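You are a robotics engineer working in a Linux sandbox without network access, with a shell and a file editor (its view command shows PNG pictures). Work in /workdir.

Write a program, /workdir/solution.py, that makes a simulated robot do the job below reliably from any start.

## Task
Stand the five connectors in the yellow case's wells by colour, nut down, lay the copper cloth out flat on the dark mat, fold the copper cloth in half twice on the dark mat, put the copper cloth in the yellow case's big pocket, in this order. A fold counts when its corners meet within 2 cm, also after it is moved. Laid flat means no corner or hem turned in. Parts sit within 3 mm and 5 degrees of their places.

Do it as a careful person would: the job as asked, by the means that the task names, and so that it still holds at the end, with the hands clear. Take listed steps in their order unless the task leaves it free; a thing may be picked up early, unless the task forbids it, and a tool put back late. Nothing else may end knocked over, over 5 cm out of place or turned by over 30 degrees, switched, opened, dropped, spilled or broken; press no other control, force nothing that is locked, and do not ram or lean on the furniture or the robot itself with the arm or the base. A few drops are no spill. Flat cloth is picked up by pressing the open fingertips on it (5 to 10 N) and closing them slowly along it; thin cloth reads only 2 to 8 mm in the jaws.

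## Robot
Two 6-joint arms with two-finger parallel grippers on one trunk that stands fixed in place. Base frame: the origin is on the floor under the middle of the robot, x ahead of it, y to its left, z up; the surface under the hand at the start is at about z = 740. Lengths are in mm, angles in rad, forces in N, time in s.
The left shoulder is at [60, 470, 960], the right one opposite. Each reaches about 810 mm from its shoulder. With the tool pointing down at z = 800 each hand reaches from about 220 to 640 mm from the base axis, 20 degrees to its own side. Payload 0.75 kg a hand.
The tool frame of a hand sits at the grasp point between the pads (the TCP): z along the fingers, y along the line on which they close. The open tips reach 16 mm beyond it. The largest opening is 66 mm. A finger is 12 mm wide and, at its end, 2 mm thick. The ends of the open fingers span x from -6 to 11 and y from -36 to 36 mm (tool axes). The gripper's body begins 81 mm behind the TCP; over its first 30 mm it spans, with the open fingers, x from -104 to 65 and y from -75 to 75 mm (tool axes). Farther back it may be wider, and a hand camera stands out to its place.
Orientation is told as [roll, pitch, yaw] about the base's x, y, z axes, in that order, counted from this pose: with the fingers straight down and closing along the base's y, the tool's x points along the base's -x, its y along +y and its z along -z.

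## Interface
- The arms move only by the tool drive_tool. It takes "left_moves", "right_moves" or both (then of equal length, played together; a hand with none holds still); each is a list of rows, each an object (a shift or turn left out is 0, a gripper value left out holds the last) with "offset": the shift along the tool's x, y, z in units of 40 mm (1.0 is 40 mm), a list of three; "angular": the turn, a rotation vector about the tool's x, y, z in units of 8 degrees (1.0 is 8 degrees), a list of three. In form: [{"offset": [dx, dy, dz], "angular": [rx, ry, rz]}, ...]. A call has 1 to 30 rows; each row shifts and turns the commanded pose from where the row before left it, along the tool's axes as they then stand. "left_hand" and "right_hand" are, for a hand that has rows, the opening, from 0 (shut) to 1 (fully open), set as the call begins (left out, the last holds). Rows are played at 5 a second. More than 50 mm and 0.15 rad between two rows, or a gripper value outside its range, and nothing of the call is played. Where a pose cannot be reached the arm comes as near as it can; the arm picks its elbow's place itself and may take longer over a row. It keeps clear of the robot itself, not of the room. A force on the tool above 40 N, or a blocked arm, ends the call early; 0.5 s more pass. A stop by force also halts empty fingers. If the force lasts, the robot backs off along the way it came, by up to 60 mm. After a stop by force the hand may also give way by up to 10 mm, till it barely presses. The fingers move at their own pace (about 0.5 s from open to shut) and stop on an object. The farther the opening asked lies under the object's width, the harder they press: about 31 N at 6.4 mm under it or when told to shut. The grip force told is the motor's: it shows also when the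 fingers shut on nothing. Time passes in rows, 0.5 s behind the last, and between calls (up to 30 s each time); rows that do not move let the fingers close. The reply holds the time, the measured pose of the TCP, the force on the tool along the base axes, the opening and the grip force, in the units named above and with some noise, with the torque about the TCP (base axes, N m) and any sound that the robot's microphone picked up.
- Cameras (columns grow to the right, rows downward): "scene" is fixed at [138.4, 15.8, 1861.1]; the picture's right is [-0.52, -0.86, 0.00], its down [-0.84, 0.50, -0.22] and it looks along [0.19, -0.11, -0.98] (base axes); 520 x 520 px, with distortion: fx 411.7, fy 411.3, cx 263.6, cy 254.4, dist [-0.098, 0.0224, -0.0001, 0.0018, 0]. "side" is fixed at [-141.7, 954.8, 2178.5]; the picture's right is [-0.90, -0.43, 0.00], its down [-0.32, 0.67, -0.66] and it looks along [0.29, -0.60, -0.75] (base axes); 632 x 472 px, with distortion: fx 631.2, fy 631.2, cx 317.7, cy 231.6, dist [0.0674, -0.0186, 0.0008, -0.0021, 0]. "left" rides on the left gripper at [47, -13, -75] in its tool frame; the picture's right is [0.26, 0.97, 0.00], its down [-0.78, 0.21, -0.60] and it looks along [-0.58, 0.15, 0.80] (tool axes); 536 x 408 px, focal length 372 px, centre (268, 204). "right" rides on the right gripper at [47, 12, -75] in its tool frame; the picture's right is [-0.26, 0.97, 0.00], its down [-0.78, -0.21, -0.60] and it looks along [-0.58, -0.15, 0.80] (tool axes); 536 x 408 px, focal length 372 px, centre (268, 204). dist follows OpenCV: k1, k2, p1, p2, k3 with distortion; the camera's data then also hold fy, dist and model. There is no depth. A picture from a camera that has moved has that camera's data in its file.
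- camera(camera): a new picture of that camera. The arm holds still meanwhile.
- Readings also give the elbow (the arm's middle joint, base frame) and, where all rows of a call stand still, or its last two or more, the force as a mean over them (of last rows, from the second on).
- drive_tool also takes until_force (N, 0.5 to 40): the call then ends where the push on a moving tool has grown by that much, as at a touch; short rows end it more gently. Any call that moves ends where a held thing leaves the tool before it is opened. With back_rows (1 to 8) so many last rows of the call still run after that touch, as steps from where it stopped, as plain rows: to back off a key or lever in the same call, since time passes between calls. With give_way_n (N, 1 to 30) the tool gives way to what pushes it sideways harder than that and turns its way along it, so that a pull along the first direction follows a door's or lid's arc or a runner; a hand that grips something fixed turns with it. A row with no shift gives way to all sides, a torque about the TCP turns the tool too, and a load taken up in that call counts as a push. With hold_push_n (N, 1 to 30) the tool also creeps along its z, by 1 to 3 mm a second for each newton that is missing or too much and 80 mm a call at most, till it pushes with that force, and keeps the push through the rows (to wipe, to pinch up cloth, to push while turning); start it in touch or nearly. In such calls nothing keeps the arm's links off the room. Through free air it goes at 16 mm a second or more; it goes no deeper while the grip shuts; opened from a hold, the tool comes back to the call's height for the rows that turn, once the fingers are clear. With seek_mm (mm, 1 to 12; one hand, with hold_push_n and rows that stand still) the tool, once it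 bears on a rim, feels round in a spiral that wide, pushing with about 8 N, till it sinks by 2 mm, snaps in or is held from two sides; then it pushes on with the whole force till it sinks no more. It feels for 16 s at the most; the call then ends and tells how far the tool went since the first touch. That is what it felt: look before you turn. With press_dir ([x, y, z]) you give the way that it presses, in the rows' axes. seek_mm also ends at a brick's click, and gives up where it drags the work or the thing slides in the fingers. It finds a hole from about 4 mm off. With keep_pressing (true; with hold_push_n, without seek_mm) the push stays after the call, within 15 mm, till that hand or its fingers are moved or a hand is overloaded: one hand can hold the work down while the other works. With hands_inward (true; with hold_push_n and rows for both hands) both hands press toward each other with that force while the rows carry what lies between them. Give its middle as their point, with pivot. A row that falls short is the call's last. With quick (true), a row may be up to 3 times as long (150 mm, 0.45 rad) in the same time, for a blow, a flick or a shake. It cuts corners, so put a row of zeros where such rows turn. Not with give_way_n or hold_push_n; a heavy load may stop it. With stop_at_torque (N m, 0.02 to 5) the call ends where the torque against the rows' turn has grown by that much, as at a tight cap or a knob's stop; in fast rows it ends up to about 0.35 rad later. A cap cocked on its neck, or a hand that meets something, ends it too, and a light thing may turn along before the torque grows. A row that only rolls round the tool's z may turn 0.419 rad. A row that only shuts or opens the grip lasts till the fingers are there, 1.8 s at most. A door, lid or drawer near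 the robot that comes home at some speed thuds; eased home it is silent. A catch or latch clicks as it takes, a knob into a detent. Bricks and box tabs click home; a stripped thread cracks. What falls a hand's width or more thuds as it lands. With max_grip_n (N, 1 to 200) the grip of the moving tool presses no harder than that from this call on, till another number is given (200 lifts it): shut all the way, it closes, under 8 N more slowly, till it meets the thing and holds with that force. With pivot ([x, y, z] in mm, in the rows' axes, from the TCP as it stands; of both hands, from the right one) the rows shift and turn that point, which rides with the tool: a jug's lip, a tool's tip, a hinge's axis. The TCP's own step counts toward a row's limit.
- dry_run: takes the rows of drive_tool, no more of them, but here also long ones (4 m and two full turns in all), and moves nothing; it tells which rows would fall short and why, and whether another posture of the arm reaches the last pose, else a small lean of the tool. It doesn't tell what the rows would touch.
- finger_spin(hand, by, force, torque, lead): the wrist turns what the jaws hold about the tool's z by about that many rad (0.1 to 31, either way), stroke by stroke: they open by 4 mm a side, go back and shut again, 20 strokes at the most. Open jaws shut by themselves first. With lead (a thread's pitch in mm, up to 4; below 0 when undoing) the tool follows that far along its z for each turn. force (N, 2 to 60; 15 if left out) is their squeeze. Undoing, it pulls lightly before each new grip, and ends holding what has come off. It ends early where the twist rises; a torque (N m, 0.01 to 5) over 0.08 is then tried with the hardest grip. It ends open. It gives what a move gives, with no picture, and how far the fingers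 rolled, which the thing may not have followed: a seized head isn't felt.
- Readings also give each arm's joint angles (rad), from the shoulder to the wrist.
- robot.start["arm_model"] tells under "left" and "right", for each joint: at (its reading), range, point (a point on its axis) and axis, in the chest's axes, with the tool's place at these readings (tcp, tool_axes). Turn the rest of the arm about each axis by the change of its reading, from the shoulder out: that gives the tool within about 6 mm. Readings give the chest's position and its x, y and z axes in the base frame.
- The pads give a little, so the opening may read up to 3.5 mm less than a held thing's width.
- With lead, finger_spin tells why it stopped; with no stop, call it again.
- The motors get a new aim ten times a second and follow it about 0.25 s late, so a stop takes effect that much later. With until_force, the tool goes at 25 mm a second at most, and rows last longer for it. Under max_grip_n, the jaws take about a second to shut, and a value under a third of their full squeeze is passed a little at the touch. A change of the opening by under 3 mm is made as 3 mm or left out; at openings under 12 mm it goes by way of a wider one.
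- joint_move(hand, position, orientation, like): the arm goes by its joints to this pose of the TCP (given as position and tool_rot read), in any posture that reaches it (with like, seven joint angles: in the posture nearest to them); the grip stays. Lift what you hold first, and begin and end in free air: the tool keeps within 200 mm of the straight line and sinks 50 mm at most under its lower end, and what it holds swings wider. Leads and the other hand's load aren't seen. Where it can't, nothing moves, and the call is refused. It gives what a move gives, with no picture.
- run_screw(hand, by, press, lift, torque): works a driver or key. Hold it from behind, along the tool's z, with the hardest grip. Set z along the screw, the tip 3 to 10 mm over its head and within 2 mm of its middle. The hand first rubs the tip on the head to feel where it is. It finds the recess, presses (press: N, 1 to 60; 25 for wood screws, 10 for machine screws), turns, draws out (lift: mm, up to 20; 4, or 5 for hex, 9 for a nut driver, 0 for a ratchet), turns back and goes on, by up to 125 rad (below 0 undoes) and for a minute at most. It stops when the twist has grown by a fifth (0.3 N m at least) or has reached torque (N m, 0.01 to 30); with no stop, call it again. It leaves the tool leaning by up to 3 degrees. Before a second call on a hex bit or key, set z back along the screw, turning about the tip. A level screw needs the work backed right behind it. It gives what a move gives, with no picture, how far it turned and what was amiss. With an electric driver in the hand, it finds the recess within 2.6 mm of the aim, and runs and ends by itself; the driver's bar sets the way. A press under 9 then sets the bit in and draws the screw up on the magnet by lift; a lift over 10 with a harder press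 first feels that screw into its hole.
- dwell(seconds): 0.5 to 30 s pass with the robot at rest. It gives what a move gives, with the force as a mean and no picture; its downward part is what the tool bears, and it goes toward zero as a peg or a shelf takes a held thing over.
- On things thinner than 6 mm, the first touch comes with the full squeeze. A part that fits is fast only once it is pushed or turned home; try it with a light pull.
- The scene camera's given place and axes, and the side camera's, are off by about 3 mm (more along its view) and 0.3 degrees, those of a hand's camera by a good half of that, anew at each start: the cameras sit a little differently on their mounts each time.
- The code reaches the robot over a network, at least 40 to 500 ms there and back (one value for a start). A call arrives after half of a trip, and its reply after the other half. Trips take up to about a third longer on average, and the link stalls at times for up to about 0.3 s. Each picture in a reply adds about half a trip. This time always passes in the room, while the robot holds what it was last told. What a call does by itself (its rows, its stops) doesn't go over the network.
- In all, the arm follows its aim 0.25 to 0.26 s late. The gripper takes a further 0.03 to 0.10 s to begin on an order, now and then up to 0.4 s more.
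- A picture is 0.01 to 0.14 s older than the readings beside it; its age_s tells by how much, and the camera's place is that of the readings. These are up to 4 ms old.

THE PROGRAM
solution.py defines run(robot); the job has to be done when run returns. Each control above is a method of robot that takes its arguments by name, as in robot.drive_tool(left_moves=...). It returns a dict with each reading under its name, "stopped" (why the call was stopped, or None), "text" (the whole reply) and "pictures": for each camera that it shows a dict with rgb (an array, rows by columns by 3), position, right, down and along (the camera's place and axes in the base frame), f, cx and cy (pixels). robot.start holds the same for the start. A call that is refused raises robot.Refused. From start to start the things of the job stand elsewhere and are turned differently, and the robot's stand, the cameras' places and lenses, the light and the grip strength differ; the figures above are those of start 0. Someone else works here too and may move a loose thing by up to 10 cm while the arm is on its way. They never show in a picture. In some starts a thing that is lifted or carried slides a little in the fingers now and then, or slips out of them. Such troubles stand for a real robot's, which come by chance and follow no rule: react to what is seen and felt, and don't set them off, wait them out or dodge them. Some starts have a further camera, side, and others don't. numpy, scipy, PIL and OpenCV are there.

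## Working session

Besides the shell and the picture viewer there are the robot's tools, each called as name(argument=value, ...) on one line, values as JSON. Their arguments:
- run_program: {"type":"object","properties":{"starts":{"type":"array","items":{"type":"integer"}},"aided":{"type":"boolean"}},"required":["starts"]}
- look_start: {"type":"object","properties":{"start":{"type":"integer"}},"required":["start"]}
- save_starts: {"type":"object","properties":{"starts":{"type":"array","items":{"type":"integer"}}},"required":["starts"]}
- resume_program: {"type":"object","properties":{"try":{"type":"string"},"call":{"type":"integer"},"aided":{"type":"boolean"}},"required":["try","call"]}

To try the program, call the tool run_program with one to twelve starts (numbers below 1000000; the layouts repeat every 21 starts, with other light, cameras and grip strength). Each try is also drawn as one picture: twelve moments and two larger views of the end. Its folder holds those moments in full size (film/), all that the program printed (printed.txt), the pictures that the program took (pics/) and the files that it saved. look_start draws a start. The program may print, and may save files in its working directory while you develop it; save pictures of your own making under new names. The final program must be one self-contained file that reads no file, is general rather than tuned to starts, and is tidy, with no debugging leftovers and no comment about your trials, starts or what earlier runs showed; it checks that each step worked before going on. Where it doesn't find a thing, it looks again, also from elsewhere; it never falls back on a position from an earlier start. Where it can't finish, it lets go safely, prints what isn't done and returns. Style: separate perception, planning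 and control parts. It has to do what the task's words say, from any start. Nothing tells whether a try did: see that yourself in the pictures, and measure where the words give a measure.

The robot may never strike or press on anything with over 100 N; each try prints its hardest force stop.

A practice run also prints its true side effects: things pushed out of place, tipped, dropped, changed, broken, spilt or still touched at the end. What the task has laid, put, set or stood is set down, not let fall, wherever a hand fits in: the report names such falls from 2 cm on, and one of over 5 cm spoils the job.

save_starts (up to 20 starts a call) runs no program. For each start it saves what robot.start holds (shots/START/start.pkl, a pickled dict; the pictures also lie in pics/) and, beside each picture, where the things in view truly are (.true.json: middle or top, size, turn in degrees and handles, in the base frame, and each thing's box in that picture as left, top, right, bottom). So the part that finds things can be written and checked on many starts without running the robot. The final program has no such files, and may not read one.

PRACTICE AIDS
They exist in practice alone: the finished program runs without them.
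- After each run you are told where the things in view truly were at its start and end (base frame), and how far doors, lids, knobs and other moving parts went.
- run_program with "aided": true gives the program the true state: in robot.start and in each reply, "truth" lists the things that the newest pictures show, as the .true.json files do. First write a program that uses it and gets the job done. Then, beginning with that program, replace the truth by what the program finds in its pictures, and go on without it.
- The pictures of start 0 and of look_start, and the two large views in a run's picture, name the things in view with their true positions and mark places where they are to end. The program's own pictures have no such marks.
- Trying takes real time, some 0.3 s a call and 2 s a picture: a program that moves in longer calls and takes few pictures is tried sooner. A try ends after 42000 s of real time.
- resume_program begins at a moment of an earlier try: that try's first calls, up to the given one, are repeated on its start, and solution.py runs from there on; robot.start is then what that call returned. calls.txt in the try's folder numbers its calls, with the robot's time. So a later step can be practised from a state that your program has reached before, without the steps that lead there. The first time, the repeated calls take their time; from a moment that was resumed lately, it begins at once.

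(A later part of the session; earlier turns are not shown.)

```bash
cd /workdir; cat src/35_cloth.py src/40_planning.py src/60_survey.py
```

```text
# ======================================================================================
# Perception: the cloth
# ======================================================================================

TABLE = Plan((150, -660), (740, 640), 1.5)
SEEN_WIDER = 5.0


class Tip:
    """A pointed place on the cloth's outline.

    flaw is how far it is from a square corner, rise how high it stands over the table.
    """

    def __init__(self, xy, outward, flaw=0.0, rise=0.0):
        self.xy, self.outward, self.flaw, self.rise = np.asarray(xy, float), unit(outward), flaw, rise

    def shifted(self, by):
        return Tip(self.xy + by, self.outward, self.flaw, self.rise)

    def inside(self, depth):
        return self.shifted(-depth * self.outward)

    def flat(self):
        """The tip as it would lie if it were not raised."""
        return Tip(self.xy + min(self.rise ** 2 / 40, self.rise) * self.outward, self.outward, self.flaw)


def copper_map(view, grid, z):
    """Where on a grid of points at that height the picture shows copper cloth."""
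    pixels = view.project(at_height(grid, z))
    chroma = view.sample(view.chroma, pixels)
    redness = chroma[..., 0] - 0.45 * chroma[..., 1]
    seen = view.shows(pixels, none_of(DARK, RED, YELLOW))
    slate = ndimage.maximum_filter(view.labels == SLATE, 7)
    mask = seen & (redness > np.where(view.pick(slate, pixels, False), 0.14, 0.17))
    return cv2.morphologyEx(mask.astype(np.uint8), cv2.MORPH_OPEN, np.ones((3, 3)))


class Shape:
    """The cloth's outline from above, as points STEP mm apart, anticlockwise."""

    STEP = 2.0

    def __init__(self, contour):
        if cv2.contourArea(contour.astype(np.float32), True) < 0:
            contour = contour[::-1]
        contour = ndimage.gaussian_filter1d(contour, 1.2, axis=0, mode="wrap")
        closed = np.vstack([contour, contour[:1]])
        run = np.r_[0, np.cumsum(norm(np.diff(closed, axis=0)))]
        stations = np.arange(0, run[-1], self.STEP)
        self.points = np.stack([np.interp(stations, run, closed[:, k]) for k in (0, 1)], 1)
        moments = cv2.moments(self.points.astype(np.float32))
        self.share = moments["m00"] / CLOTH_SIDE ** 2
        self.middle = np.array([moments["m10"], moments["m01"]]) / moments["m00"]

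    @staticmethod
    def seen_in(view):
        """The largest patch of cloth on the table, or None."""
        contours, _ = cv2.findContours(copper_map(view, TABLE.xy, MAT_Z + 2), cv2.RETR_EXTERNAL, cv2.CHAIN_APPROX_NONE)
        largest = max(contours, key=cv2.contourArea, default=None)
        if largest is None or cv2.contourArea(largest) * TABLE.cell ** 2 < 0.05 * CLOTH_SIDE ** 2:
            return None
        return Shape(TABLE.to_xy(largest[:, 0]))

    def stretch(self, index, first, last):
        """The points from first to last mm along the outline from a point."""
        steps = np.arange(round(first / self.STEP), round(last / self.STEP) + 1)
        return self.points[(index + steps) % len(self.points)]

    def tip_at(self, index, leg=40):
        legs = [self.stretch(index, -leg, -8)[::-1], self.stretch(index, 8, leg)]
        ways = [unit(part[-4:].mean(0) - part[:4].mean(0)) for part in legs]
        bends = [np.abs((part - part.mean(0)) @ left_of(along)).max() for part, along in zip(legs, ways)]
        angle = wrap(heading(ways[0]) - heading(ways[1]) - np.pi) + np.pi
        normals = left_of(np.array(ways))
        point = self.points[index]
        offsets = [(part.mean(0) - point) @ normal for part, normal in zip(legs, normals)]
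        blunt = norm(np.linalg.lstsq(normals, offsets, rcond=0.1)[0])
        flaw = sum(bends) + max(0.0, blunt - 3) + 20 * abs(angle - np.pi / 2)
        outward = unit(point - self.stretch(index, -24, 24).mean(0))
        return Tip(point + 2.5 * outward, outward, flaw)

    def tips(self):
        """All pointed places, the most like a corner first."""
        before, after = (np.roll(self.points, k, 0) for k in (8, -8))
        bulge = ((self.points - before) * -left_of(unit(after - before))).sum(1)
        peaks = (bulge == ndimage.maximum_filter1d(bulge, 15, mode="wrap")) & (bulge > 4)
        return sorted((self.tip_at(index) for index in np.flatnonzero(peaks)), key=lambda tip: tip.flaw)

    def farthest(self, direction):
        return self.tip_at(int((self.points @ direction).argmax()))

    def core(self):
        """The place that lies deepest inside it."""
        low, high = self.points.min(0), self.points.max(0)
        return min(Plan(low, high, 10.0).xy.reshape(-1, 2), key=self.beyond)

    def box(self):
        """The corners of the tightest rectangle round it, anticlockwise."""
        corners = cv2.boxPoints(cv2.minAreaRect(self.points.astype(np.float32))).astype(float)
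        return corners[np.argsort(heading((corners - corners.mean(0)).T))]

    def corners(self):
        """The tips toward the rectangle's corners."""
        box = self.box()
        return [self.farthest(unit(box[k] - box[k - 1]) + unit(box[k] - box[k - 3])) for k in range(4)]

    def frame(self):
        """Where the outer lines of its four sides meet, anticlockwise from the near right."""
        box = self.box()
        normals, offsets = [], []
        for a, b in zip(np.roll(box, 1, 0), box):
            along = unit(b - a)
            run, depth = (self.points - a) @ along, (self.points - a) @ left_of(along)
            near = (depth < 45) & (np.abs(run / norm(b - a) - 0.5) < 0.38)
            run, depth, line = run[near], depth[near], np.zeros(2)
            for slack in (20, 10, 5, 3, 3) * int(near.sum() > 10):
                miss = depth - np.polyval(line, run)
                line = np.polyfit(run, depth, 1, w=1 / np.hypot(1, np.maximum(miss, -0.3 * miss) * 2 / slack))
            normals.append(left_of(along) - line[0] * along)
            offsets.append(normals[-1] @ a + line[1])
        return np.array([np.linalg.solve([normals[k], normals[k - 3]], [offsets[k], offsets[k - 3]]) for k in range(4)])

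    def beyond(self, xy):
        """How far a point lies outside the outline (below 0: inside)."""
        return -cv2.pointPolygonTest(self.points.astype(np.float32), (float(xy[0]), float(xy[1])), True)

    def dents(self, least):
        """Places where the outline falls short of its frame by more than that, the deepest first."""
        corners = self.frame()
        border = np.vstack([np.linspace(a, b, 40, endpoint=False) for a, b in zip(corners, np.roll(corners, -1, 0))])
        depths = np.array([self.beyond(xy) for xy in border])
        dents = []
        for k in np.argsort(-depths):
            if depths[k] > least and all(norm(border[k] - dent.xy) > 65 for dent in dents):
                inner = self.points[norm(self.points - border[k]) < depths[k] + 2].mean(0)
                dents.append(Tip(inner, border[k] - inner, flaw=depths[k]))
        return dents


def side_middles(corners):
    """The middles of a frame's sides with their ways outward: right, far, left, near."""
    middles = (corners + np.roll(corners, -1, 0)) / 2
    return [Tip(middles[k], middles[k] - middles[k - 2]) for k in range(4)]


def side_lengths(corners):
    return norm(np.roll(corners, -1, 0) - corners)


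def tip_near(view, tip, z, slack):
    """The tip as a hand's camera shows it from close by; None if it isn't within slack."""
    plan = Plan(tip.xy - 25 - slack, tip.xy + 25 + slack, 0.75)
    offsets = plan.xy[copper_map(view, plan.xy, z + tip.rise) > 0] - tip.xy
    along, across = offsets @ tip.outward, offsets @ left_of(tip.outward)
    near = (np.abs(across) < max(16, 0.7 * slack)) & (along > -10 - slack)
    if near.sum() < 40:
        return None
    reach = along[near] - 0.15 * np.abs(across[near])
    offset = offsets[near][reach > reach.max() - 0.8].mean(0)
    return tip.shifted(offset) if norm(offset) < slack else None


def tip_in_space(inner, outer, tip, z, slack):
    """The tip with its rise, from a view from over the cloth and one from over the tip."""
    first, second = (tip_near(view, Tip(tip.xy, tip.outward, tip.flaw), z, slack) for view in (inner, outer))
    if first is None or second is None:
        return second
    slopes = [(seen.xy - view.eye[:2]) / (view.eye[2] - z) for seen, view in ((first, inner), (second, outer))]
    rise = np.clip((first.xy - second.xy) @ tip.outward / ((slopes[0] - slopes[1]) @ tip.outward), 0, 30)
    return Tip(second.xy - rise * slopes[1], tip.outward, tip.flaw, rise)


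def hem_near(view, spot, z, slack=25):
    """The spot moved onto the hem as a hand's camera shows it; None if no hem is within slack."""
    runs, across = np.arange(-slack, slack, 0.5), np.arange(-22, 22.1, 2)
    grid = spot.xy + runs[None, :, None] * spot.outward + across[:, None, None] * left_of(spot.outward)
    ends = [runs[line > 0].max() for line in copper_map(view, grid, z) if line.any()]
    if len(ends) < 8 or np.median(ends) > slack - 2:
        return None
    return spot.shifted(np.median(ends) * spot.outward)


# ======================================================================================
# Planning
# ======================================================================================

def finger_room(p, gap, posts):
    """The least distance from the fingers, which widen upward, to posts [x, y, top, radius]."""
    x, y, z = moved(np.linalg.inv(frame_of(p)), posts[:, :3]).T
    rise = np.maximum(TIP - z, 0)
    beside = np.maximum(np.abs(x) - 10 - 0.3 * rise, 0)
    behind = np.maximum(np.abs(y) - gap / 2 - 3 - 0.22 * rise, np.maximum(gap / 2 - np.abs(y), -5))
    room = np.where(beside > 0, np.hypot(beside, np.maximum(behind, 0)), behind) - posts[:, 3]
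    return np.min(room[z < TIP + 3], initial=100.0)


def roomiest(arm, poses, gap, posts, dislike):
    """Of the poses that the arm has, also higher up, the one that leaves the fingers most room; or None."""
    for p in sorted(poses, key=lambda p: dislike(p) - min(finger_room(p, gap, posts), 16)):
        if arm.takes(p) and arm.joints_for(raised(p, 90)) is not None:
            return p
    return None


def standing_grip(arm, connector, foot, gap, posts):
    """The pose that takes a standing connector from above. Near the robot's plate it leans inward."""
    bearing, z = arm.bearing(foot), foot[2] + connector.grip_height
    poses = []
    for yaw in bearing + np.arange(-100, 101, 5) * DEG:
        lean = min(0.0, most_lean_ahead(at_height(foot, z - TIP), yaw) - 0.03) / max(np.cos(yaw), 0.1)
        poses += [pose(foot, z, yaw, lean * way(yaw))] * int(lean > -0.35)
    return roomiest(arm, poses, gap, posts, lambda p: 2 * abs(p[3] - bearing) + 20 * norm(p[4:]))


def lying_grip(arm, connector, where, gap, posts, leans):
    """The pose that takes a lying connector across its body, leaning toward its nut by one of the leans."""
    middle, nutward = connector.middle(where), unit(-where[:2, 2])
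    bearing = arm.bearing(middle)
    poses = []
    for way_round, lean, roll, aside in itertools.product((1, -1), leans, (0, -0.2, 0.2), range(-6, 7, 2)):
        if way_round * lean > -0.5:
            yaw = bearing + wrap(heading(way_round * nutward) - bearing)
            z = middle[2] - connector.radius + 2.5 + FINGER_HALF * abs(np.sin(lean)) + gap / 2 * abs(roll)
            poses.append(by_tips(pose(middle[:2] + aside * left_of(nutward), z, yaw, lean * nutward + roll * left_of(nutward))))

    def dislike(p):
        off = moved(np.linalg.inv(frame_of(p)), middle)
        return abs(p[3] - bearing) + 0.3 * abs(off[1]) + 20 * abs(p[4:] @ left_of(nutward)) + 3 * abs(p[4:] @ nutward)

    return roomiest(arm, poses, gap, posts, dislike)


def holding_poses(arm, held, where, height=0.0):
    """Poses that bring a held thing into that frame, turned any way about the vertical through it at that height."""
    pivot = frame(np.eye(3), moved(where, height * UP))
    return [pose_of(pivot @ twist(np.r_[yaw * UP, 0, 0, 0]) @ np.linalg.inv(pivot) @ where @ np.linalg.inv(held),
                    arm.bearing(pivot[:2, 3])) for yaw in np.arange(0, 360, 5) * DEG]


def low_path(start, end, posts):
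    """A way for a connector's foot, round the posts if that lets it stay lower. Gives its turning point and height."""
    def height(via):
        points = np.vstack([np.linspace(start, via, 30), np.linspace(via, end, 30)])
        near = norm(posts[:, None, :2] - points).min(1) < posts[:, 3] + 28
        return max(CASE_RIM_Z, posts[near, 2].max(initial=0.0)) + 18

    vias = [(start + end) / 2] + [end + (-50, dy) for dy in (0, -30, 30)] + [end + (55, dy) for dy in (0, -60, 60)]
    via = min(vias, key=lambda via: height(via) + 0.03 * (norm(via - start) + norm(end - via)))
    return via, height(via)


def pinch_pose(arm, tip, z, depth, tilt=0.0, liked_lean=0.0):
    """Fingers that close on the tip's outward line, depth mm inside it, the outer one lower by tilt.

    Both fingertips have to bear, so the hand may only lean across that line, on which it then
    sets their lower edges. Where that is not enough to reach, the line is turned.
    """
    xy = tip.xy - depth * tip.outward
    bearing = arm.bearing(xy)
    swing = wrap(heading(tip.outward) + np.pi / 2 - bearing, np.pi)
    for share in np.arange(1, -0.01, -0.05):
        yaw = bearing + share * swing
        closing = left_of(way(yaw)) * np.sign(left_of(way(yaw)) @ tip.outward)
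        for lean in sorted(np.arange(-0.36, 0.76, 0.03), key=lambda lean: abs(lean - liked_lean)):
            edge = FINGER_HALF * np.clip(lean / 0.1, -1, 1)
            p = by_tips(pose(xy + edge * way(yaw), z + edge * np.sin(lean), yaw, lean * way(yaw) - tilt * closing))
            if arm.takes(p) and arm.joints_for(raised(p, 55)) is not None:
                return p
    return None


def ridge_pose(arm, spot, z, liked_lean=0.0):
    """Fingers that close across the spot's outward line, and so raise a ridge along it."""
    return pinch_pose(arm, Tip(spot.xy, left_of(spot.outward)), z, 0.0, 0.0, liked_lean)


def pinch_cost(arm, tip):
    """How awkward the tip is for this arm, in rad of leaning and turning."""
    p = pinch_pose(arm, tip, MAT_Z, 11)
    if p is None:
        return np.inf
    return norm(p[4:]) + 2 * abs(way(p[3]) @ tip.outward)


def share_out(arms, tips):
    """Gives two tips to the hands. Returns how awkward that is, and which hand takes which."""
    spots = dict(zip(HANDS, sorted(tips, key=lambda tip: -tip.xy[1])))
    across = unit(spots["left"].xy - spots["right"].xy)[1]
    return sum(pinch_cost(arms[hand], spots[hand]) for hand in HANDS) + 1 - across, spots


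def turns_over(spots, shape):
    """Whether cloth that is lifted by these tips and drawn toward the robot lands on its other face."""
    return left_of(spots["left"].xy - spots["right"].xy) @ (shape.middle - spots["right"].xy) > 0


def best_edge(arms, pairs, shape):
    """Of pairs of neighbouring corners, the one to lay the cloth by. Turning it over undoes curls."""
    def cost(pair):
        awkward, spots = share_out(arms, pair)
        return 10 * awkward + pair[0].flaw + pair[1].flaw - 10 * turns_over(spots, shape)

    return share_out(arms, min(pairs, key=cost))[1]


def best_tip(arm, shape):
    """The tip of a heap that looks most like a free corner; None if the arm reaches none."""
    costs = {tip: tip.flaw + 8 * pinch_cost(arm, tip) + 0.1 * tip.xy.sum() for tip in shape.tips()[:6]}
    return min((tip for tip in costs if np.isfinite(costs[tip])), key=costs.get, default=None)


def cloth_place(mat):
    """Where the middle of the flat cloth should be: on the mat, and in good reach of both hands."""
    return np.array([np.clip(446, mat[0] - 32, mat[0] + 25), np.clip(40, mat[1] - 30, mat[1] + 30)])


def strip_place(mat):
    """Where the middle of the first fold should be: on the mat, and with room for both hands side by side."""
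    return np.array([326.0, np.clip(-20, mat[1] - 34, mat[1] + 34)])


def is_square(shape):
    """Whether all of the cloth lies open, but for its corners."""
    return shape.share > 0.94 and side_lengths(shape.frame()).min() > CLOTH_SIDE - 16


def lies_ready(shape, mat):
    """Whether the open cloth lies on the mat, straight and in reach."""
    corners = shape.frame()
    askew = heading(corners[1] + corners[2] - corners[0] - corners[3])
    return (np.abs(unplaced(mat, corners)).max() < MAT_HALF + 2 and abs(askew) < 10 * DEG
            and norm(shape.middle - cloth_place(mat)) < 35 and corners[:, 0].min() > 262)


def measures(shape, length, width, slack):
    """Whether the cloth fills a rectangle with these sides along x and y, none more than slack off."""
    corners = shape.frame()
    filled = shape.share * CLOTH_SIDE ** 2 / cv2.contourArea(corners.astype(np.float32))
    return filled > 0.9 and np.abs(side_lengths(corners) - SEEN_WIDER - [length, width] * 2).max() < slack


def pocket_entry(case):
    """The middle of the pocket's wall on the mat's side, pointing into the pocket."""
    inward = way(case[2] - np.pi / 2)
    return Tip(placed(case, POCKET_MIDDLE) - CASE_HALF[1] * inward, inward)


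def packet_place(case):
    """Where the near end of the second fold should lie: in reach, and nearly in line with the pocket."""
    entry, y = pocket_entry(case).xy, -115.0
    return np.array([np.clip(entry[0] - CLOTH_SIDE / 4 - 0.3 * (y - entry[1]), 330, 400), y])


def beyond_pocket(shape, case):
    """How far the cloth reaches beyond the pocket's floor."""
    return (np.abs(unplaced(case, shape.points) - POCKET_MIDDLE) - POCKET_HALF).max()


# ======================================================================================
# The job
# ======================================================================================

PARK = {"left": pose((170, 690), 1020, 0.6), "right": pose((170, -690), 1020, -0.6)}
OUTLOOK = {"left": pose((260, 220), 1120, -0.4), "right": pose((260, -300), 1120, 0.2)}

# Places from which the hands look at the landmarks: offset, height, yaw, lean (degrees).
SURVEY_VIEWS = {
    "right": [("case", (-170, 0), 1030, 0, (0, 0)), ("case", (-120, 0), 880, 0, (0, 0)),
              ("case", (-100, 60), 900, -55, (0, 0)), ("case", (-60, -20), 960, 10, (-22, 0)),
              ("case", (-110, -70), 900, 65, (0, 0)), ("mat", (-130, -200), 1000, 45, (0, 0)),
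              ("mat", (-110, -60), 900, 130, (10, 15)), ("mat", (-60, -70), 940, 55, (12, 16)),
              ("mat", (60, -120), 890, -40, (20, 15))],
    "left": [("mat", (-160, 140), 1030, -40, (0, 0)), ("mat", (-100, 200), 900, 0, (0, 0)),
             ("mat", (60, 170), 870, 5, (22, -12)), ("mat", (-60, 50), 950, -80, (10, -20)),
             ("mat", (-120, -30), 890, -90, (12, -30)), ("mat", (-110, 130), 890, -140, (0, 0)),
             ("mat", (-130, 150), 880, 100, (0, 0))],
}


class Job:
    """What all steps share: the robot, and where the mat and the case are."""

    def __init__(self, robot):
        self.rig = Rig(robot)
        self.mat = self.case = None
        self.touch = np.array([2.0, 2.0])

    def park(self, *hands):
        """Takes the hands up and out of the fixed cameras' way."""
        rig = self.rig
        paths = {}
        for hand in hands:
            now = rig.pose(hand)
            if norm(now[:3] - PARK[hand][:3]) > 40:
                clear = now if now[2] > 900 else rig.arms[hand].reaching(now[:2], 890, now[3], now[4:])
                paths[hand] = [clear, PARK[hand]]
        if paths:
            rig.glide(paths, pace=45)

    def overviews(self, free=HANDS):
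        """Pictures of the bench from one place after another, with the free hands out of the way."""
        self.park(*free)
        for camera in self.rig.fixed_cameras:
            yield self.rig.look(camera)
        for hand in free:
            self.rig.glide({hand: [OUTLOOK[hand]]}, pace=45, rest=1)
            view = self.rig.look(hand)
            self.park(hand)
            yield view

    def first_seen(self, find, what, free=HANDS):
        for view in self.overviews(free):
            found = find(view)
            if found is not None:
                return found
        raise Setback(f"the {what} is not to be seen")

    def find_landmarks(self):
        """Finds the mat and the case again, in case they have been moved."""
        scene = next(self.overviews())
        for name, place in (("mat", find_mat(scene)), ("case", find_case(scene))):
            if place is not None and norm(place[:2] - getattr(self, name)[:2]) > 4:
                setattr(self, name, place)

    def learn_tone(self, camera, view):
        """Takes a camera's colour cast from its first good view of the mat."""
        tone = None if camera in self.rig.tones else view.tone_on(self.mat)
        if tone:
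            self.rig.tones[camera] = tone
            view.set_tone(tone)

    def survey(self):
        """Finds the mat and the case, and measures each arm's errors against them."""
        rig = self.rig
        self.mat = self.first_seen(find_mat, "mat")
        scene = rig.look("scene")
        self.learn_tone("scene", scene)
        self.case = self.first_seen(find_case, "case")
        survey = Survey(rig.arms, self.mat, self.case)
        survey.add("scene", scene, 0.9 * DEG)
        for hand in HANDS:
            doubt = 9 * DEG
            for landmark, offset, z, yaw, lean in SURVEY_VIEWS[hand]:
                goal = pose(getattr(survey, landmark)[:2] + offset, z, yaw * DEG, np.array(lean) * DEG)
                if rig.arms[hand].joints_for(goal) is None:
                    continue
                rig.glide({hand: [goal]}, pace=45, rest=1)
                view = rig.look(hand)
                self.learn_tone(hand, view)
                if survey.add(hand, view, doubt):
                    survey.solve()
                    doubt = 2.7 * DEG
            self.park(hand)
        self.mat, self.case, rig.scene_twist = survey.mat, survey.case, survey.scene_twist
```

```bash
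cd /workdir; cat src/10_geometry.py; cat dev/c7.py dev/e40.py dev/build.py dev/harness.py
```

```text
"""Packs a range test kit: five connectors into their wells, then the copper cloth,
spread out and folded twice on the mat, into the big pocket.

Parts: geometry, perception, planning, control, and the job that ties them together.
Lengths are in mm, angles in rad. A pose is [x, y, z, yaw, lean_x, lean_y]: the place of
the TCP, the heading of the hand, and the way and angle by which the fingers lean.
"""
import itertools

import cv2
import numpy as np
from scipy import ndimage
from scipy.optimize import least_squares
from scipy.spatial.transform import Rotation

# ======================================================================================
# Geometry
# ======================================================================================

HANDS = ("left", "right")
UP = np.array([0.0, 0.0, 1.0])
FINGERS_DOWN = np.diag([-1.0, 1.0, -1.0])
TIP = 16.0
FINGER_HALF = 6.0
FULL_GAP = 66.0
DEG = np.pi / 180

TABLE_Z = 740.0
MAT_Z = 742.0
MAT_HALF = 205.0
CASE_HALF = np.array([145.0, 113.0])
CASE_RIM_Z = 774.0
POCKET_MIDDLE = np.array([30.5, 0.0])
POCKET_HALF = np.array([111.5, 110.0])
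POCKET_Z = 744.0
RING_Z = 772.7
RING_OUTER = 17.5
RING_INNER = 12.3
WELL_FLOOR_Z = 750.0
CLOTH_SIDE = 320.0
WELLS = {"green": (-113.1, -87.05), "white": (-113.1, -43.95), "blue": (-113.1, 3.1),
         "orange": (-113.1, 44.15), "red": (-113.1, 85.15)}
SQUARE = np.array([[-1.0, -1.0], [1.0, -1.0], [1.0, 1.0], [-1.0, 1.0]])


def norm(v):
    return np.linalg.norm(v, axis=-1)


def unit(v):
    v = np.asarray(v, float)
    return v / np.maximum(norm(v), 1e-9)[..., None]


def wrap(angle, period=2 * np.pi):
    return (angle + period / 2) % period - period / 2


def heading(v):
    return np.arctan2(v[1], v[0])


def way(angle):
    return np.array([np.cos(angle), np.sin(angle)])


def left_of(v):
    return np.stack([-v[..., 1], v[..., 0]], -1)


def mirrored(v, normal):
    return v - 2 * (v @ normal) * normal


def turned(v, angle):
    return np.cos(angle) * v + np.sin(angle) * left_of(v)


def at_height(xy, z):
    xy = np.asarray(xy, float)[..., :2]
    return np.concatenate([xy, np.broadcast_to(z, xy.shape[:-1])[..., None]], -1)


def placed(place, points):
    """Points of a thing that stands at place = [x, y, yaw], in the base frame."""
    c, s = way(place[2])
    out = np.array(points, float)
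    out[..., :2] = out[..., :2] @ np.array([[c, s], [-s, c]]) + place[:2]
    return out


def unplaced(place, points):
    c, s = way(place[2])
    return (np.asarray(points, float)[..., :2] - place[:2]) @ np.array([[c, -s], [s, c]])


def turn(rotvec):
    return cv2.Rodrigues(np.asarray(rotvec, float))[0]


def rotvec_of(matrix):
    return Rotation.from_matrix(matrix).as_rotvec()


def frame(rotation, origin):
    out = np.eye(4)
    out[:3, :3], out[:3, 3] = rotation, origin
    return out


def twist(x):
    return frame(turn(x[:3]), x[3:6])


def moved(transform, points):
    return np.asarray(points, float) @ transform[:3, :3].T + transform[:3, 3]


def pose(xy, z, yaw=0.0, lean=(0.0, 0.0)):
    return np.array([xy[0], xy[1], z, yaw, lean[0], lean[1]], float)


def raised(p, dz):
    return p + np.array([0, 0, dz, 0, 0, 0])


def frame_of(p):
    return frame(turn([p[5], -p[4], 0.0]) @ turn(p[3] * UP) @ FINGERS_DOWN, p[:3])


def pose_of(transform, near_yaw):
    fingers = transform[:3, 2]
    lean = unit(fingers[:2]) * np.arccos(np.clip(-fingers[2], -1, 1))
    upright = turn([-lean[1], lean[0], 0.0]) @ transform[:3, :3]
    yaw = near_yaw + wrap(heading(-upright[:2, 0]) - near_yaw)
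    return pose(transform[:2, 3], transform[2, 3], yaw, lean)


def backed(p, distance):
    """The pose drawn back along its fingers."""
    return np.r_[p[:3] - distance * frame_of(p)[:3, 2], p[3:]]


def withdrawn(p, distance):
    """The pose drawn back along its pads, as steeply as they allow."""
    closing = frame_of(p)[:3, 1]
    return np.r_[p[:3] + distance * unit(UP - closing[2] * closing), p[3:]]


def by_tips(p):
    """The pose that puts the fingertips, not the TCP, at the place of p."""
    return backed(p, TIP)


def support_z(xy, mat, case):
    """The height of what a small thing would rest on there."""
    on_case = unplaced(case, xy)
    if (np.abs(on_case - POCKET_MIDDLE) < POCKET_HALF).all():
        return POCKET_Z
    if (np.abs(on_case) < CASE_HALF).all():
        return RING_Z
    return MAT_Z if (np.abs(unplaced(mat, xy)) < MAT_HALF).all() else TABLE_Z


def most_lean_ahead(tips, yaw):
    """How far the fingers may lean along x there before the gripper nears the robot's plate."""
    return (tips[0] - 244 - 13 * abs(np.sin(yaw)) + 0.6 * max(0.0, tips[2] - 765)) / 103


class Setback(Exception):
    """A step did not work out; the job looks again and decides how to go on."""


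class Arm:
    """Kinematics of one arm, and the errors by which it differs from its readings.

    errors: six joint offsets, a shift of the shoulder, a twist of the camera on its mount.
    """

    JOINTS = [0, 1, 3, 4, 5, 6]
    ERROR_SPREAD = np.array([0.03, 0.02, 0.02, 0.06, 0.04, 0.06, 8, 8, 6,
                             0.004, 0.004, 0.004, 2, 2, 2])

    def __init__(self, model, chest):
        def pick(key):
            return np.array(model[key], float)[self.JOINTS]

        self.zero, self.limits = pick("at"), pick("range")
        self.axes, self.points = unit(pick("axis")), pick("point") + chest
        axes = Rotation.from_matrix(np.array(model["tool_axes"]).T).as_matrix()
        self.tool = frame(axes, np.array(model["tcp"]) + chest)
        self.shoulder = self.points[1]
        self.hand_length = norm(self.points[4] - self.tool[:3, 3])
        self.span = norm(self.points[2] - self.points[1]) + norm(self.points[4] - self.points[2])
        self.roll_sign = np.sign(self.axes[5] @ self.tool[:3, 2])
        self.errors = np.zeros(15)

    def chain(self, q):
        """Tool frame at the joint angles q, and the joints' axes and points there."""
        rotation, shift = np.eye(3), np.zeros(3)
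        axes, points = np.empty((6, 3)), np.empty((6, 3))
        for j in range(6):
            axes[j], points[j] = rotation @ self.axes[j], rotation @ self.points[j] + shift
            rotation = rotation @ turn(self.axes[j] * (q[j] - self.zero[j]))
            shift = points[j] - rotation @ self.points[j]
        return frame(rotation, shift) @ self.tool, axes, points

    def correction(self, q, errors=None):
        """Takes a frame on the hand from where it is read to where it truly is."""
        errors = self.errors if errors is None else errors
        out = self.chain(q + errors[:6])[0] @ np.linalg.inv(self.chain(q)[0])
        out[:3, 3] += errors[6:9]
        return out

    def true_camera(self, q, read_frame, errors=None):
        errors = self.errors if errors is None else errors
        return self.correction(q, errors) @ read_frame @ twist(errors[9:])

    def bearing(self, xy):
        return heading(np.asarray(xy)[:2] - self.shoulder[:2])

    def joints_for(self, p, margin=0.06):
        """Joint readings at which the tool truly has the pose p; None if out of reach."""
        goal = frame_of(p)
        goal[:3, 3] -= self.errors[6:9]
        wrist = goal[:3, 3] - self.hand_length * goal[:3, 2]
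        if norm(wrist - self.shoulder) > self.span - 40 * margin - 1:
            return None
        bearing = self.bearing(wrist)
        q = np.array([bearing * self.axes[0, 2], 0.1, 1.7, 0.0, 1.2,
                      wrap(bearing - p[3]) * self.roll_sign])
        for _ in range(40):
            now, axes, points = self.chain(q)
            miss = np.r_[(goal[:3, 3] - now[:3, 3]) / 300, rotvec_of(goal[:3, :3] @ now[:3, :3].T)]
            if norm(miss) < 2e-4:
                q = q - self.errors[:6]
                inside = (q > self.limits[:, 0] + margin) & (q < self.limits[:, 1] - margin)
                return q if inside.all() and q[4] > 0.12 else None
            jacobian = np.vstack([np.cross(axes, now[:3, 3] - points).T / 300, axes.T])
            step = np.linalg.solve(jacobian.T @ jacobian + 1e-5 * np.eye(6), jacobian.T @ miss)
            q = q + step * min(1.0, 0.5 / np.abs(step).max())
        return None

    def slack(self, p):
        """How much farther the arm could stretch in that pose."""
        return self.span - norm(moved(frame_of(p), -self.hand_length * UP) - self.errors[6:9] - self.shoulder)

    def takes(self, p):
        """Whether the arm has the pose with room to spare, off the robot's own plate and with the wrist bent."""
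        tips = moved(frame_of(p), TIP * UP)
        if self.slack(p) < 14 or p[4] > most_lean_ahead(tips, p[3]) + 1e-6:
            return False
        q = self.joints_for(p)
        return q is not None and q[4] > 0.22 and abs(q[3]) < 1.5

    def reaching(self, xy, z, yaw, lean=(0.0, 0.0)):
        """A pose with the fingertips there, as near to that yaw and lean as the arm allows."""
        bearing = self.bearing(xy)
        for turn_share, lean_share in itertools.product((1.0, 0.8, 0.5, 0.0), np.linspace(1, 0, 13)):
            facing = bearing + turn_share * (yaw - bearing)
            for more in np.arange(0, 1.35, 0.03):
                leaning = lean_share * np.asarray(lean) + more * way(bearing)
                leaning[0] = min(leaning[0], most_lean_ahead(at_height(xy, z), facing))
                p = by_tips(pose(xy, z, facing, leaning))
                if self.takes(p):
                    return p
                if self.slack(p) > 60:
                    break
        raise Setback("a place is out of reach")

def I(a): return str(np.rint(a).astype(int).tolist()).replace(' ','')
def F1(a): return str(np.round(np.asarray(a,float),1).tolist()).replace(' ','')
def _fmt(a):
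    if isinstance(a,Tip): return 'Tip(%s,%d,f%.0f)'%(I(a.xy),heading(a.outward)/DEG,a.flaw)
    if isinstance(a,Connector): return a.name
    if isinstance(a,dict): return '{'+' '.join(k[0]+':'+_fmt(v) for k,v in a.items())+'}'
    if isinstance(a,(Shape,list)) or callable(a): return ''
    if isinstance(a,np.ndarray): return I(a)
    return '%.2f'%a if isinstance(a,float) else str(a)
SUM=[]; LIMIT=[1e9]
class TimeUp(Exception): pass
def _wrap(cls,name,after=None,short=None,before=None):
    f=getattr(cls,name)
    def g(self,*a,**k):
        if short:
            if self.rig.readings['clock']>LIMIT[0]: raise TimeUp
            print('[%d] %s t=%d'%(NCALL[0],name.upper(),self.rig.readings['clock']),*[_fmt(x) for x in a]); SUM.append(short+(a[0].name[0] if a and isinstance(a[0],Connector) else ''))
        if before: before(self,*a,**k)
        try: r=f(self,*a,**k)
        except Setback as e:
            if short and not hasattr(e,'told'): print('   [%d] SETBACK'%NCALL[0],e); SUM.append('!'); e.told=1
            raise
        if after: after(self,r,*a,**k)
        return r
    g.__name__=name
    setattr(cls,name,g)
def corners_now(job):
    t=cloth_truth(job)
    return np.array(t['own_corners'],float) if t else None
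def meet(c,strip):
    D=norm(c[:,None]-c[None]); return np.sort(D,1)[:,1].max() if strip else D.max()
def _shape(self,shape):
    t=cloth_truth(self.job); F=shape.frame()
    c=np.array(t['own_corners']) if t else np.zeros((4,3))
    print('[%d] SHAPE %.3f/%s'%(NCALL[0],shape.share,t and t['lies_open']),'true',I(c))
    last=[s for s in ['x']+SUM if s[0] in 'DSLBFWGx'][-1]
    if shape.share>.68 or last[0] in 'FW': print('      frame',I(F),I(side_lengths(F)),[_fmt(d) for d in shape.dents(8)])
    SUM.append('%d'%(100*t['lies_open']) if t else '?')
    if last[0] in 'FW' and t:
        m=meet(c,t['lies_open']>.4); print('      MEET %.0f'%m,'beyond %.0f'%beyond_pocket(shape,self.job.case) if last=='W' else ''); SUM.append('(%.0f)'%m)
def _touch(self,r,poses,gap,push):
    print('   [%d] touch %d'%(NCALL[0],gap),*['%s miss%s at%s yaw %.0f lean %.0f'%(h[0],I((self.rig.pose(h)-p)[:3]),I(self.tips(h)[:2]),p[3]/DEG,norm(p[4:])/DEG) for h,p in poses.items()])
def _shut(self,r,hands,push,**k):
    c=''
    if isinstance(self,Folding):
        for h in hands: self.rig.look(h); c=corners_now(self.job)
    print('   [%d] gaps'%NCALL[0],[self.rig.gap(h) for h in hands],'at',[I(self.tips(h)[:2]) for h in hands],'' if c is None or len(c)==0 else I(c))
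def _take(self,r,*a,**k): print('   took',_fmt(r))
def _loc(self,r,spots,poses): print('   located',*['%s%s rise %.0f'%(h[0],I(r[h].xy-spots[h].xy),r[h].rise) for h in r])
def _hems(self,r,hems,leans): c=corners_now(self.job); print('   [%d] hems'%NCALL[0],*[h[0]+I(r[h].xy-hems[h].xy) for h in r],'' if c is None else I(c))
def _prerel(self,poses,*a,**k):
    if isinstance(self,Folding):
        self.rig.look('left' if 'left' in poses else 'scene'); c=corners_now(self.job); print('   [%d] low'%NCALL[0],[I(self.tips(h)-(0,0,744)) for h in poses],'' if c is None else I(c))
_slide=Rig.slide
def slide(self,hand,by,push):
    a=self.tool(hand)[:3,3]; n=NCALL[0]; _slide(self,hand,by,push); print('   slid',I(self.tool(hand)[:3,3]-a),'in',NCALL[0]-n)
Rig.slide=slide
_wrap(Handling,'locate',_loc); _wrap(Folding,'find_hems',_hems); _wrap(Handling,'release',before=_prerel)
_wrap(Handling,'shape',_shape); _wrap(Handling,'touch_down',_touch); _wrap(Handling,'shut',_shut); _wrap(Handling,'take',_take)
for n,s in (('open_out','O'),('lay_again','A'),('draw_out','D'),('lay_triangle','S'),('lay_by_edge','L'),('brush','B'),('fetch','G')): _wrap(Spreading,n,short=s)
for n,s in (('halve','F1'),('quarter','F2'),('stow','W')): _wrap(Folding,n,short=s)

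def true_conn(job,c):
    for t in job.rig.readings.get('truth') or []:
        if t['name'].startswith(c.name): return t
def _round(self,r): print('   [%d] loose'%NCALL[0],{k:(I(w[:3,3]),'up' if w[2,2]>.9 else int(heading(-w[:2,2])/DEG),round(float(s),2)) for k,(w,s) in self.loose.items()},'seated',sorted(self.seated))
def _picked(self,r,c,gap,plan): p=self.rig.pose('right'); print('   [%d] picked'%NCALL[0],I(p[:3]),I(p[3:]/DEG),'gap',self.rig.gap('right'),'held',F1(self.held[:3,3]))
def _aim(self,r,c): print('   [%d] aim held'%NCALL[0],F1(self.held[:3,3]),I(self.held[:2,2]/DEG),'case',F1(self.job.case[:2]),'depth %.0f'%self.depth())
def _line(self,r,c,yaw): print('   [%d] mouth'%NCALL[0],F1((self.rig.pose('right')-r)[:3]),'yaw',int(yaw/DEG))
def _press(self,r): print('   [%d] pressed depth %.1f'%(NCALL[0],self.depth())); SUM.extend(['p']*(not r))
def _carried(self,r,c,goal): print('   [%d] carried, low %.0f'%(NCALL[0],self.lowest(c,self.rig.pose('right'))))
def _seat(self,r,c): t=true_conn(self.job,c); print('   truth',t and (t['centre'],t.get('foot_top_z')),'well',I(self.well(c)))
_wrap(Seating,'look_round',_round); _wrap(Seating,'pick_up',_picked); _wrap(Seating,'aim',_aim); _wrap(Seating,'line_up',_line); _wrap(Seating,'press_home',_press); _wrap(Seating,'carry',_carried)
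_wrap(Seating,'seat',_seat,short='s'); _wrap(Seating,'stand_up',short='u'); _wrap(Seating,'set_down',short='d')
def experiment(job):
    LIMIT[0]=1000
    try:
        job.survey(); print('mat',job.mat,'case',job.case)
        SUM.append('LEFT%s t%d|'%(Seating(job).run(),job.rig.readings['clock'])); job.find_landmarks()
        SUM.append('END%d'%Packing(job).run())
    except TimeUp: SUM.append('TIME')
    finally: builtins.print(*SUM,'t%d'%job.rig.readings['clock'])
import sys,glob,pickle,base64,zlib
# build.py a.py,b.py [run call]...
src=''.join(open(f).read() for f in sorted(glob.glob('/workdir/src/*.py')))
if len(sys.argv)>1:
    st={}
    for run,c in zip(sys.argv[2::2],sys.argv[3::2]):
        st[run,int(c)]=base64.b64encode(zlib.compress(pickle.load(open(f'/workdir/runs/{run}/log.pkl','rb'))['check'][int(c)])).decode()
    src+=open('/workdir/dev/harness.py').read()+f'\nSTATES={st!r}\n'+''.join(open(f).read() for f in sys.argv[1].split(','))
compile(src,'solution.py','exec')
open('/workdir/solution.py','w').write(src)


# ---- development harness
import pickle, base64, zlib, traceback
np.set_printoptions(suppress=True, precision=2, linewidth=200)
import builtins, io
OUT = []
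def print(*a):
    f = io.StringIO(); builtins.print(*a, file=f); OUT.append(f.getvalue())
VIEWS = []; NCALL = [0]; CHECK = {}
_call, _look = Rig.call, Rig.look
def call(self, control, **a):
    r = _call(self, control, **a); NCALL[0] += 1
    if r.get("stopped"): print("  [%d] stopped:" % NCALL[0], r["stopped"])
    odd = [l for l in r.get("text", "").split("\n") if l != "taken" and not any(l.startswith(k) for k in ("clock", "left_", "right_", "chest", "left joints allow", "right joints allow"))]
    if odd: print("  [%d] text:" % NCALL[0], odd)
    snapshot(); return r
def look(self, camera):
    v = _look(self, camera)
    VIEWS.append(dict(call=NCALL[0], camera=camera, frame=v.frame, tool=v.tool, joints=v.joints, tone=v.tone, gap=getattr(v, 'gap', None), truth=self.readings.get("truth"),
                      poses={h: self.pose(h) for h in HANDS}, gaps={h: self.gap(h) for h in HANDS}))
    return v
Rig.call, Rig.look = call, look
JOB = [None]; FROM = [None]
def snapshot():
    j = JOB[0]
    if j is None: return
    r = j.rig
    CHECK[NCALL[0]] = pickle.dumps(dict(job={k: v for k, v in j.__dict__.items() if isinstance(v, (np.ndarray, int, float, str, bool, tuple, type(None)))},
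        rig={k: v for k, v in r.__dict__.items() if k not in ("robot", "arms", "aims")}, errors={h: r.arms[h].errors for h in HANDS}))
def cloth_truth(j):
    for t in j.rig.readings.get("truth") or []:
        if t["name"] == "copper cloth": return t
def tell(j, tag=""):
    t = cloth_truth(j)
    print("[%d] %s" % (NCALL[0], tag), "t=%.0f" % j.rig.readings["clock"], "gaps", j.rig.gap("left"), j.rig.gap("right"),
          t and (np.array(t["own_corners"]).astype(int).tolist(), t["lies_open"], t["top_z"]))
class _Start:
    def __init__(s, r): s.start = r
def run(robot):
    if STATES:
        sts = [(k, pickle.loads(zlib.decompress(base64.b64decode(v)))) for k, v in STATES.items()]
        key, st = min(sts, key=lambda s: abs(s[1]["rig"]["readings"]["clock"] - robot.start["clock"]) + 50 * np.abs(np.subtract(s[1]["rig"]["readings"]["left_joint angles"], robot.start["left_joint angles"])).sum())
        STATE_CALL = key[1]; FROM[0] = key; print("resumed", key, st["rig"]["readings"]["clock"], robot.start["clock"])
        job = Job(_Start(st["rig"]["readings"])); job.rig.robot = robot; job.rig.fixed_cameras = ['scene']
        job.__dict__.update(st["job"]); job.rig.__dict__.update(st["rig"]); NCALL[0] = STATE_CALL
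        for h in HANDS: job.rig.arms[h].errors = st["errors"][h]
    else:
        job = Job(robot)
    JOB[0] = job
    try:
        experiment(job)
    except Exception:
        builtins.print('EXCEPTION')
        print("".join(l for l in traceback.format_exc().splitlines(True) if "^^" not in l and "~~" not in l)[-600:])
    finally:
        pickle.dump(dict(views=VIEWS, check=CHECK), open("log.pkl", "wb"))
        open("log.txt", "w").write("".join(OUT))
```

```bash
cd /workdir/dev; cat t22.py; echo ------; cat t37.py; echo ------; cat lib.py; echo -----; cat t42.py; cat t43.py; cat t41.py
```

```text
from lib import *
# dry plan of the cloth steps with a fake rig; hand to hand room, room over the connectors
st=state('046_start5',60)
rd=st['rig']['readings']
SPH=np.array([(0,0,-5,10),(0,0,-50,26),(-3,55,-98,32),(-3,-55,-98,32),(-3,0,-98,36),(-92,0,-112,33),(-55,0,-135,18),(52,0,-85,20),(0,0,-150,35),(0,0,-200,38)],float)
def room(a,b):
    A,B=moved(frame_of(a),SPH[:,:3]),moved(frame_of(b),SPH[:,:3]); D=norm(A[:,None]-B[None])-SPH[:,3][:,None]-SPH[:,3][None]
    return D.min(),np.unravel_index(D.argmin(),D.shape)
def posts_room(p,case):
    A=moved(frame_of(p),SPH[:,:3]); best=999
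    for n,c in CONNECTORS.items():
        w=placed(case,WELLS[n]); best=min(best,(np.hypot(np.maximum(norm(A[:,:2]-w)-c.radius,0),np.maximum(A[:,2]-750-c.length,0))-SPH[:,3]).min())
    return min(best,(A[2:,2]-SPH[2:,3]-742).min())
class FakeRig:
    def __init__(s):
        s.arms={h:Arm(rd['arm_model'][h],np.array(rd['chest position'])) for h in HANDS}; s.P=dict(PARK); s.log=[]; s.q={}
    def pose(s,h): return s.P[h]
    def tool(s,h): return frame_of(s.P[h])
    def gap(s,h): return 2.
    def look(s,c): return None
    def glide(s,paths,**k):
        n=len(next(iter(paths.values())))
        for i in range(n):
            a=dict(s.P); worst=(999,); bad=0; jump=0; pr=999
            for t in np.linspace(0,1,9)[1:]:
                for h in paths:
                    s.P[h]=a[h]+t*(paths[h][i]-a[h]); q=s.arms[h].joints_for(s.P[h],0.0); bad+=q is None; pr=min(pr,posts_room(s.P[h],s.case))
                    if q is not None:
                        if h in s.q: jump=max(jump,np.abs(q-s.q[h]).max())
                        s.q[h]=q
                r=room(s.P['left'],s.P['right']); worst=min(worst,(round(r[0]),tuple(map(int,r[1]))))
            s.log.append((worst,bad,round(jump/DEG),round(pr),{h[0]:((moved(frame_of(s.P[h]),TIP*UP)-(0,0,744)).round().astype(int).tolist(),(s.P[h][3:]/DEG).round().astype(int).tolist()) for h in paths}))
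    def descend(s,goals,heights,offset=raised,**k): s.glide({h:[offset(g,z) for z in heights] for h,g in goals.items()})
    def settle(s,goals,**k): s.glide({h:[g] for h,g in goals.items()})
    def still(s,*a,**k): pass
    def drive(s,rows,**k):
        for h in rows: s.P[h]=s.P[h]+np.r_[frame_of(s.P[h])[:3,1]*np.sign(rows[h][0][4])*17,0,0,0]
import lib; lib.tip_near=lambda v,tip,z,s:tip; lib.tip_in_space=lambda a,b,tip,z,s:tip
def poly(P): P=np.array(P,float); return Shape(np.vstack([np.linspace(a,b,200,endpoint=False) for a,b in zip(P,np.roll(P,-1,0))]))
def rect(c,w,h,a): return poly(placed(np.r_[c,a*DEG],SQUARE*(w/2,h/2)))
for mat,a in (((430,-30),0),((480,-80),3),((480,20),-3)):
    j=Job.__new__(Job); j.rig=FakeRig(); j.mat=np.r_[mat,0.]; j.case=j.rig.case=j.mat+(5,-345,0); j.touch=np.array([2.,2.]); c=cloth_place(j.mat)
    F=Folding(j); S=Spreading(j); sq=rect(c,322,322,a); cs=sq.corners()
    def opening():
        y=mat[1]/2+50; sh=iter([poly([(345,-15),(420,80),(345,400),(270,80)]),poly([(545,y-228),(545,y+228),(319,y)])])
        def shape(): j.park(*(h for h in HANDS if h not in S.held)); return next(sh)
        S.shape=shape; S.open_out(rect((450,280),160,160,10))
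    for name,f in (('F1',lambda:F.fold_once(sq)),('F2',lambda:F.fold_again(rect((c[0]-80,max(c[1],10)),163,324,a))),('W',lambda:F.stow(rect((c[0]-80,max(35,mat[1]+40)-80),163,163,a))),
                   ('T',lambda:F.tow(rect(c-(80,0),163,324,a),60)),('L',lambda:S.lay_again(sq)),('O',opening)):
        j.rig.P=dict(PARK); j.rig.log=[]; j.rig.q={}; F.held={}; S.held={}
        try: f()
        except Setback as e: print('SETBACK',e)
        L=j.rig.log
        if L: print(mat,a,name,'room',min(l[0] for l in L),'bad',sum(l[1] for l in L),'jump',max(l[2] for l in L),'posts',min(l[3] for l in L))
        if name+str(mat[1]) in sys.argv[1:]:
            for l in L: print('    ',str(l).replace(' ',''))
------
exec(open('t22.py').read().split("for mat,a in")[0])
lib.hem_near=lambda v,s,z:s
FakeRig.slide=lambda *a:None
_d=FakeRig.drive
for mat,a in (((430,-30),0),((480,-80),3),((480,20),-3),((430,20),0),((480,-30),0),((430,-80),0)):
    j=Job.__new__(Job); j.rig=FakeRig(); j.mat=np.r_[mat,0.]; j.case=j.rig.case=j.mat+(5,-345,0); j.touch=np.array([2.,2.]); c=cloth_place(j.mat)
    F=Folding(j); S=Spreading(j); sq=rect(c,322,322,a)
    for name,f in (('F1',lambda:F.halve(sq)),('F2',lambda:(F.quarter(rect(strip_place(j.mat)+(68,0),163,324,0)),j.park(*HANDS))),('W',lambda:F.stow(rect(packet_place(j.case)+(72,62),163,163,a))),
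        ('G',lambda:S.fetch(rect(j.case[:2]+(30,0),150,150,20))),('H',lambda:S.fetch(rect((500,-100),150,150,20)))):
        j.rig.P=dict(PARK); j.rig.log=[]; j.rig.q={}; F.held={}
        try: f()
        except Setback as e: print('SETBACK',e)
        L=j.rig.log
        if L: print(mat,a,name,'room',min(l[0] for l in L),'bad',sum(l[1] for l in L),'jump',max(l[2] for l in L),'posts',min(l[3] for l in L))
        if name+'%d%d'%mat in sys.argv[1:]:
            for l in L: print('    ',str(l).replace(' ',''))
------
import glob,json,pickle,time,sys,os
exec(''.join(open(f).read() for f in sorted(glob.glob('/workdir/src/*.py'))))
from u import truth
np.set_printoptions(suppress=True,precision=2,linewidth=200)
def views(run,only=None):
    run='/workdir/runs/'+run; V=pickle.load(open(run+'/log.pkl','rb'))['views']
    fs=[f for f in sorted(glob.glob(run+'/pics/*.png'),key=lambda f:int(os.path.basename(f).split('_')[0])) if not os.path.basename(f).startswith('000')][-len(V):]
    out=[]
    for f,d in zip(fs,V):
        assert d['camera'] in f,(f,d['camera'])
        if only and not only(d): continue
        p=json.load(open(f[:-4]+'.json')); p['rgb']=cv2.imread(f)[:,:,::-1]; v=View(p,d['tone']); v.frame=d['frame']; v.tool=d['tool']; v.joints=d['joints']; v.gap=d['gap']; v.info=d; v.file=f; v.call=d['call']; v.camera=d['camera']; out.append(v)
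    return out
def state(run,call):
    return pickle.loads(pickle.load(open('/workdir/runs/'+run+'/log.pkl','rb'))['check'][call])
def sheet(ims,cols,name='a'):
    ims=[i if i.ndim==3 else np.dstack([i]*3) for i in ims]; ims=[np.clip(i,0,255).astype(np.uint8) for i in ims]
    H=max(i.shape[0] for i in ims)+2;W=max(i.shape[1] for i in ims)+2
    ims=[np.pad(i,((0,H-i.shape[0]),(0,W-i.shape[1]),(0,0))) for i in ims]
    while len(ims)%cols: ims.append(np.zeros((H,W,3),np.uint8))
    cv2.imwrite(f'/workdir/pics/{name}.png',np.vstack([np.hstack(ims[i:i+cols]) for i in range(0,len(ims),cols)])[:,:,::-1])
def txt(im,s,xy=(3,13)):
    im=np.ascontiguousarray(np.clip(im,0,255).astype(np.uint8)); cv2.putText(im,str(s),xy,0,.45,(255,255,0),1); return im
def ortho(v,plan,z=742):
    return v.sample(v.rgb,v.project(at_height(plan.xy,z)))
def up(im): return np.ascontiguousarray(np.swapaxes(im,0,1)[::-1,::-1])
PAL=np.array([(70,80,100),(150,110,60),(230,200,0),(255,0,0),(255,130,0),(0,60,255),(0,200,0),(255,160,170),(255,255,255),(0,0,0),(90,0,90)],np.uint8)
def crop(im,px,r,s=1):
    o=cv2.getRectSubPix(np.clip(im,0,255).astype(np.uint8),(2*r,2*r),tuple(float(a) for a in px)); return cv2.resize(o,None,fx=s,fy=s,interpolation=cv2.INTER_NEAREST)
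def overlay(v,o,r=75,s=3,centre=None):
    px=v.project(o.points); c=np.rint(px.mean(0) if centre is None else centre); im=crop(v.rgb*1.4,c-.5,r,s); ok=o.agreeing(v)
    for p,k in zip(px,ok): cv2.circle(im,tuple(np.rint((p-c+r+.5)*s-.5).astype(int)),1,(0,255,255) if k else (255,0,255),-1)
    return im
-----
from lib import *
# t42.py prefix cols start[:from-to] ... scene pictures at SHAPE moments
import re
ims=[]
for a in sys.argv[3:]:
    s,_,rg=a.partition(':'); lo,hi=map(int,(rg or '0-9999').split('-'))
    run='%s_start%s'%(sys.argv[1],s); log=open('/workdir/runs/'+run+'/log.txt').read()
    steps=[(int(a),b) for a,b in re.findall(r'\[(\d+)\] ([A-Z_]{4,}) ',log) if b not in('SHAPE','SETBACK')]
    calls=[int(a) for a in re.findall(r'\[(\d+)\] SHAPE',log)]
    for v in views(run,lambda d:d['camera']=='scene' and d['call'] in calls and lo<=d['call']<=hi):
        pl=Plan((230,-300),(690,420),2.4) if os.environ.get('W') else Plan((240,-250),(660,230),1.7)
        im=np.clip(ortho(v,pl)*1.5,0,255).astype(np.uint8)
        t=[t for t in v.info['truth'] if 'cloth' in t['name']]
        for j,k in enumerate(t[0]['own_corners'] if t else []):
            cv2.circle(im,tuple(np.rint(pl.to_cells(k)).astype(int)),2,[(0,255,0),(0,255,255),(255,0,255),(255,255,255)][j],1)
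        ims.append(txt(up(im),'%s %d %s'%(s,v.call,([b for a,b in steps if a<v.call]or[''])[-1][:8])))
sheet(ims,int(sys.argv[2]))
from lib import *
# t43.py cols run:call,... zoomed ortho scene views round the cloth with true corners
ims=[]
for a in sys.argv[2:]:
    r,cs=a.split(':'); cs=[int(c) for c in cs.split(',')]
    r=r if '_' in r else sorted(glob.glob('/workdir/runs/*_start'+r))[-1].split('/')[-1]
    for v in views(r,lambda d:d['call'] in cs):
        t=[t for t in v.info['truth'] if 'cloth' in t['name']][0]; c=np.array(t['centre'][:2])
        pl=Plan(c-140,c+140,1.0); im=np.clip(ortho(v,pl,747)*1.5,0,255).astype(np.uint8)
        for j,k in enumerate(t['own_corners']): cv2.circle(im,tuple(np.rint(pl.to_cells(k)).astype(int)),2,[(0,255,0),(0,255,255),(255,0,255),(255,255,255)][j],1)
        ims.append(txt(up(im),'%s %s%d'%(r.split('start')[1],v.camera[0],v.call)))
sheet(ims,int(sys.argv[1]))
from lib import *
# t41.py run:call,call ... picture sheet over runs
ims=[]
for a in sys.argv[2:]:
    r,cs=a.split(':'); cs=[int(c) for c in cs.split(',')]
    r=r if '_' in r else sorted(glob.glob('/workdir/runs/*_start'+r))[-1].split('/')[-1]
    for v in views(r,lambda d:d['call'] in cs):
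        ims.append(txt(cv2.resize(np.clip(v.rgb*1.4,0,255).astype(np.uint8),None,fx=.8,fy=.8,interpolation=cv2.INTER_AREA)[:330],'%s %s%d'%(r.split('start')[1],v.camera[0],v.call)))
sheet(ims,int(sys.argv[1]))
```

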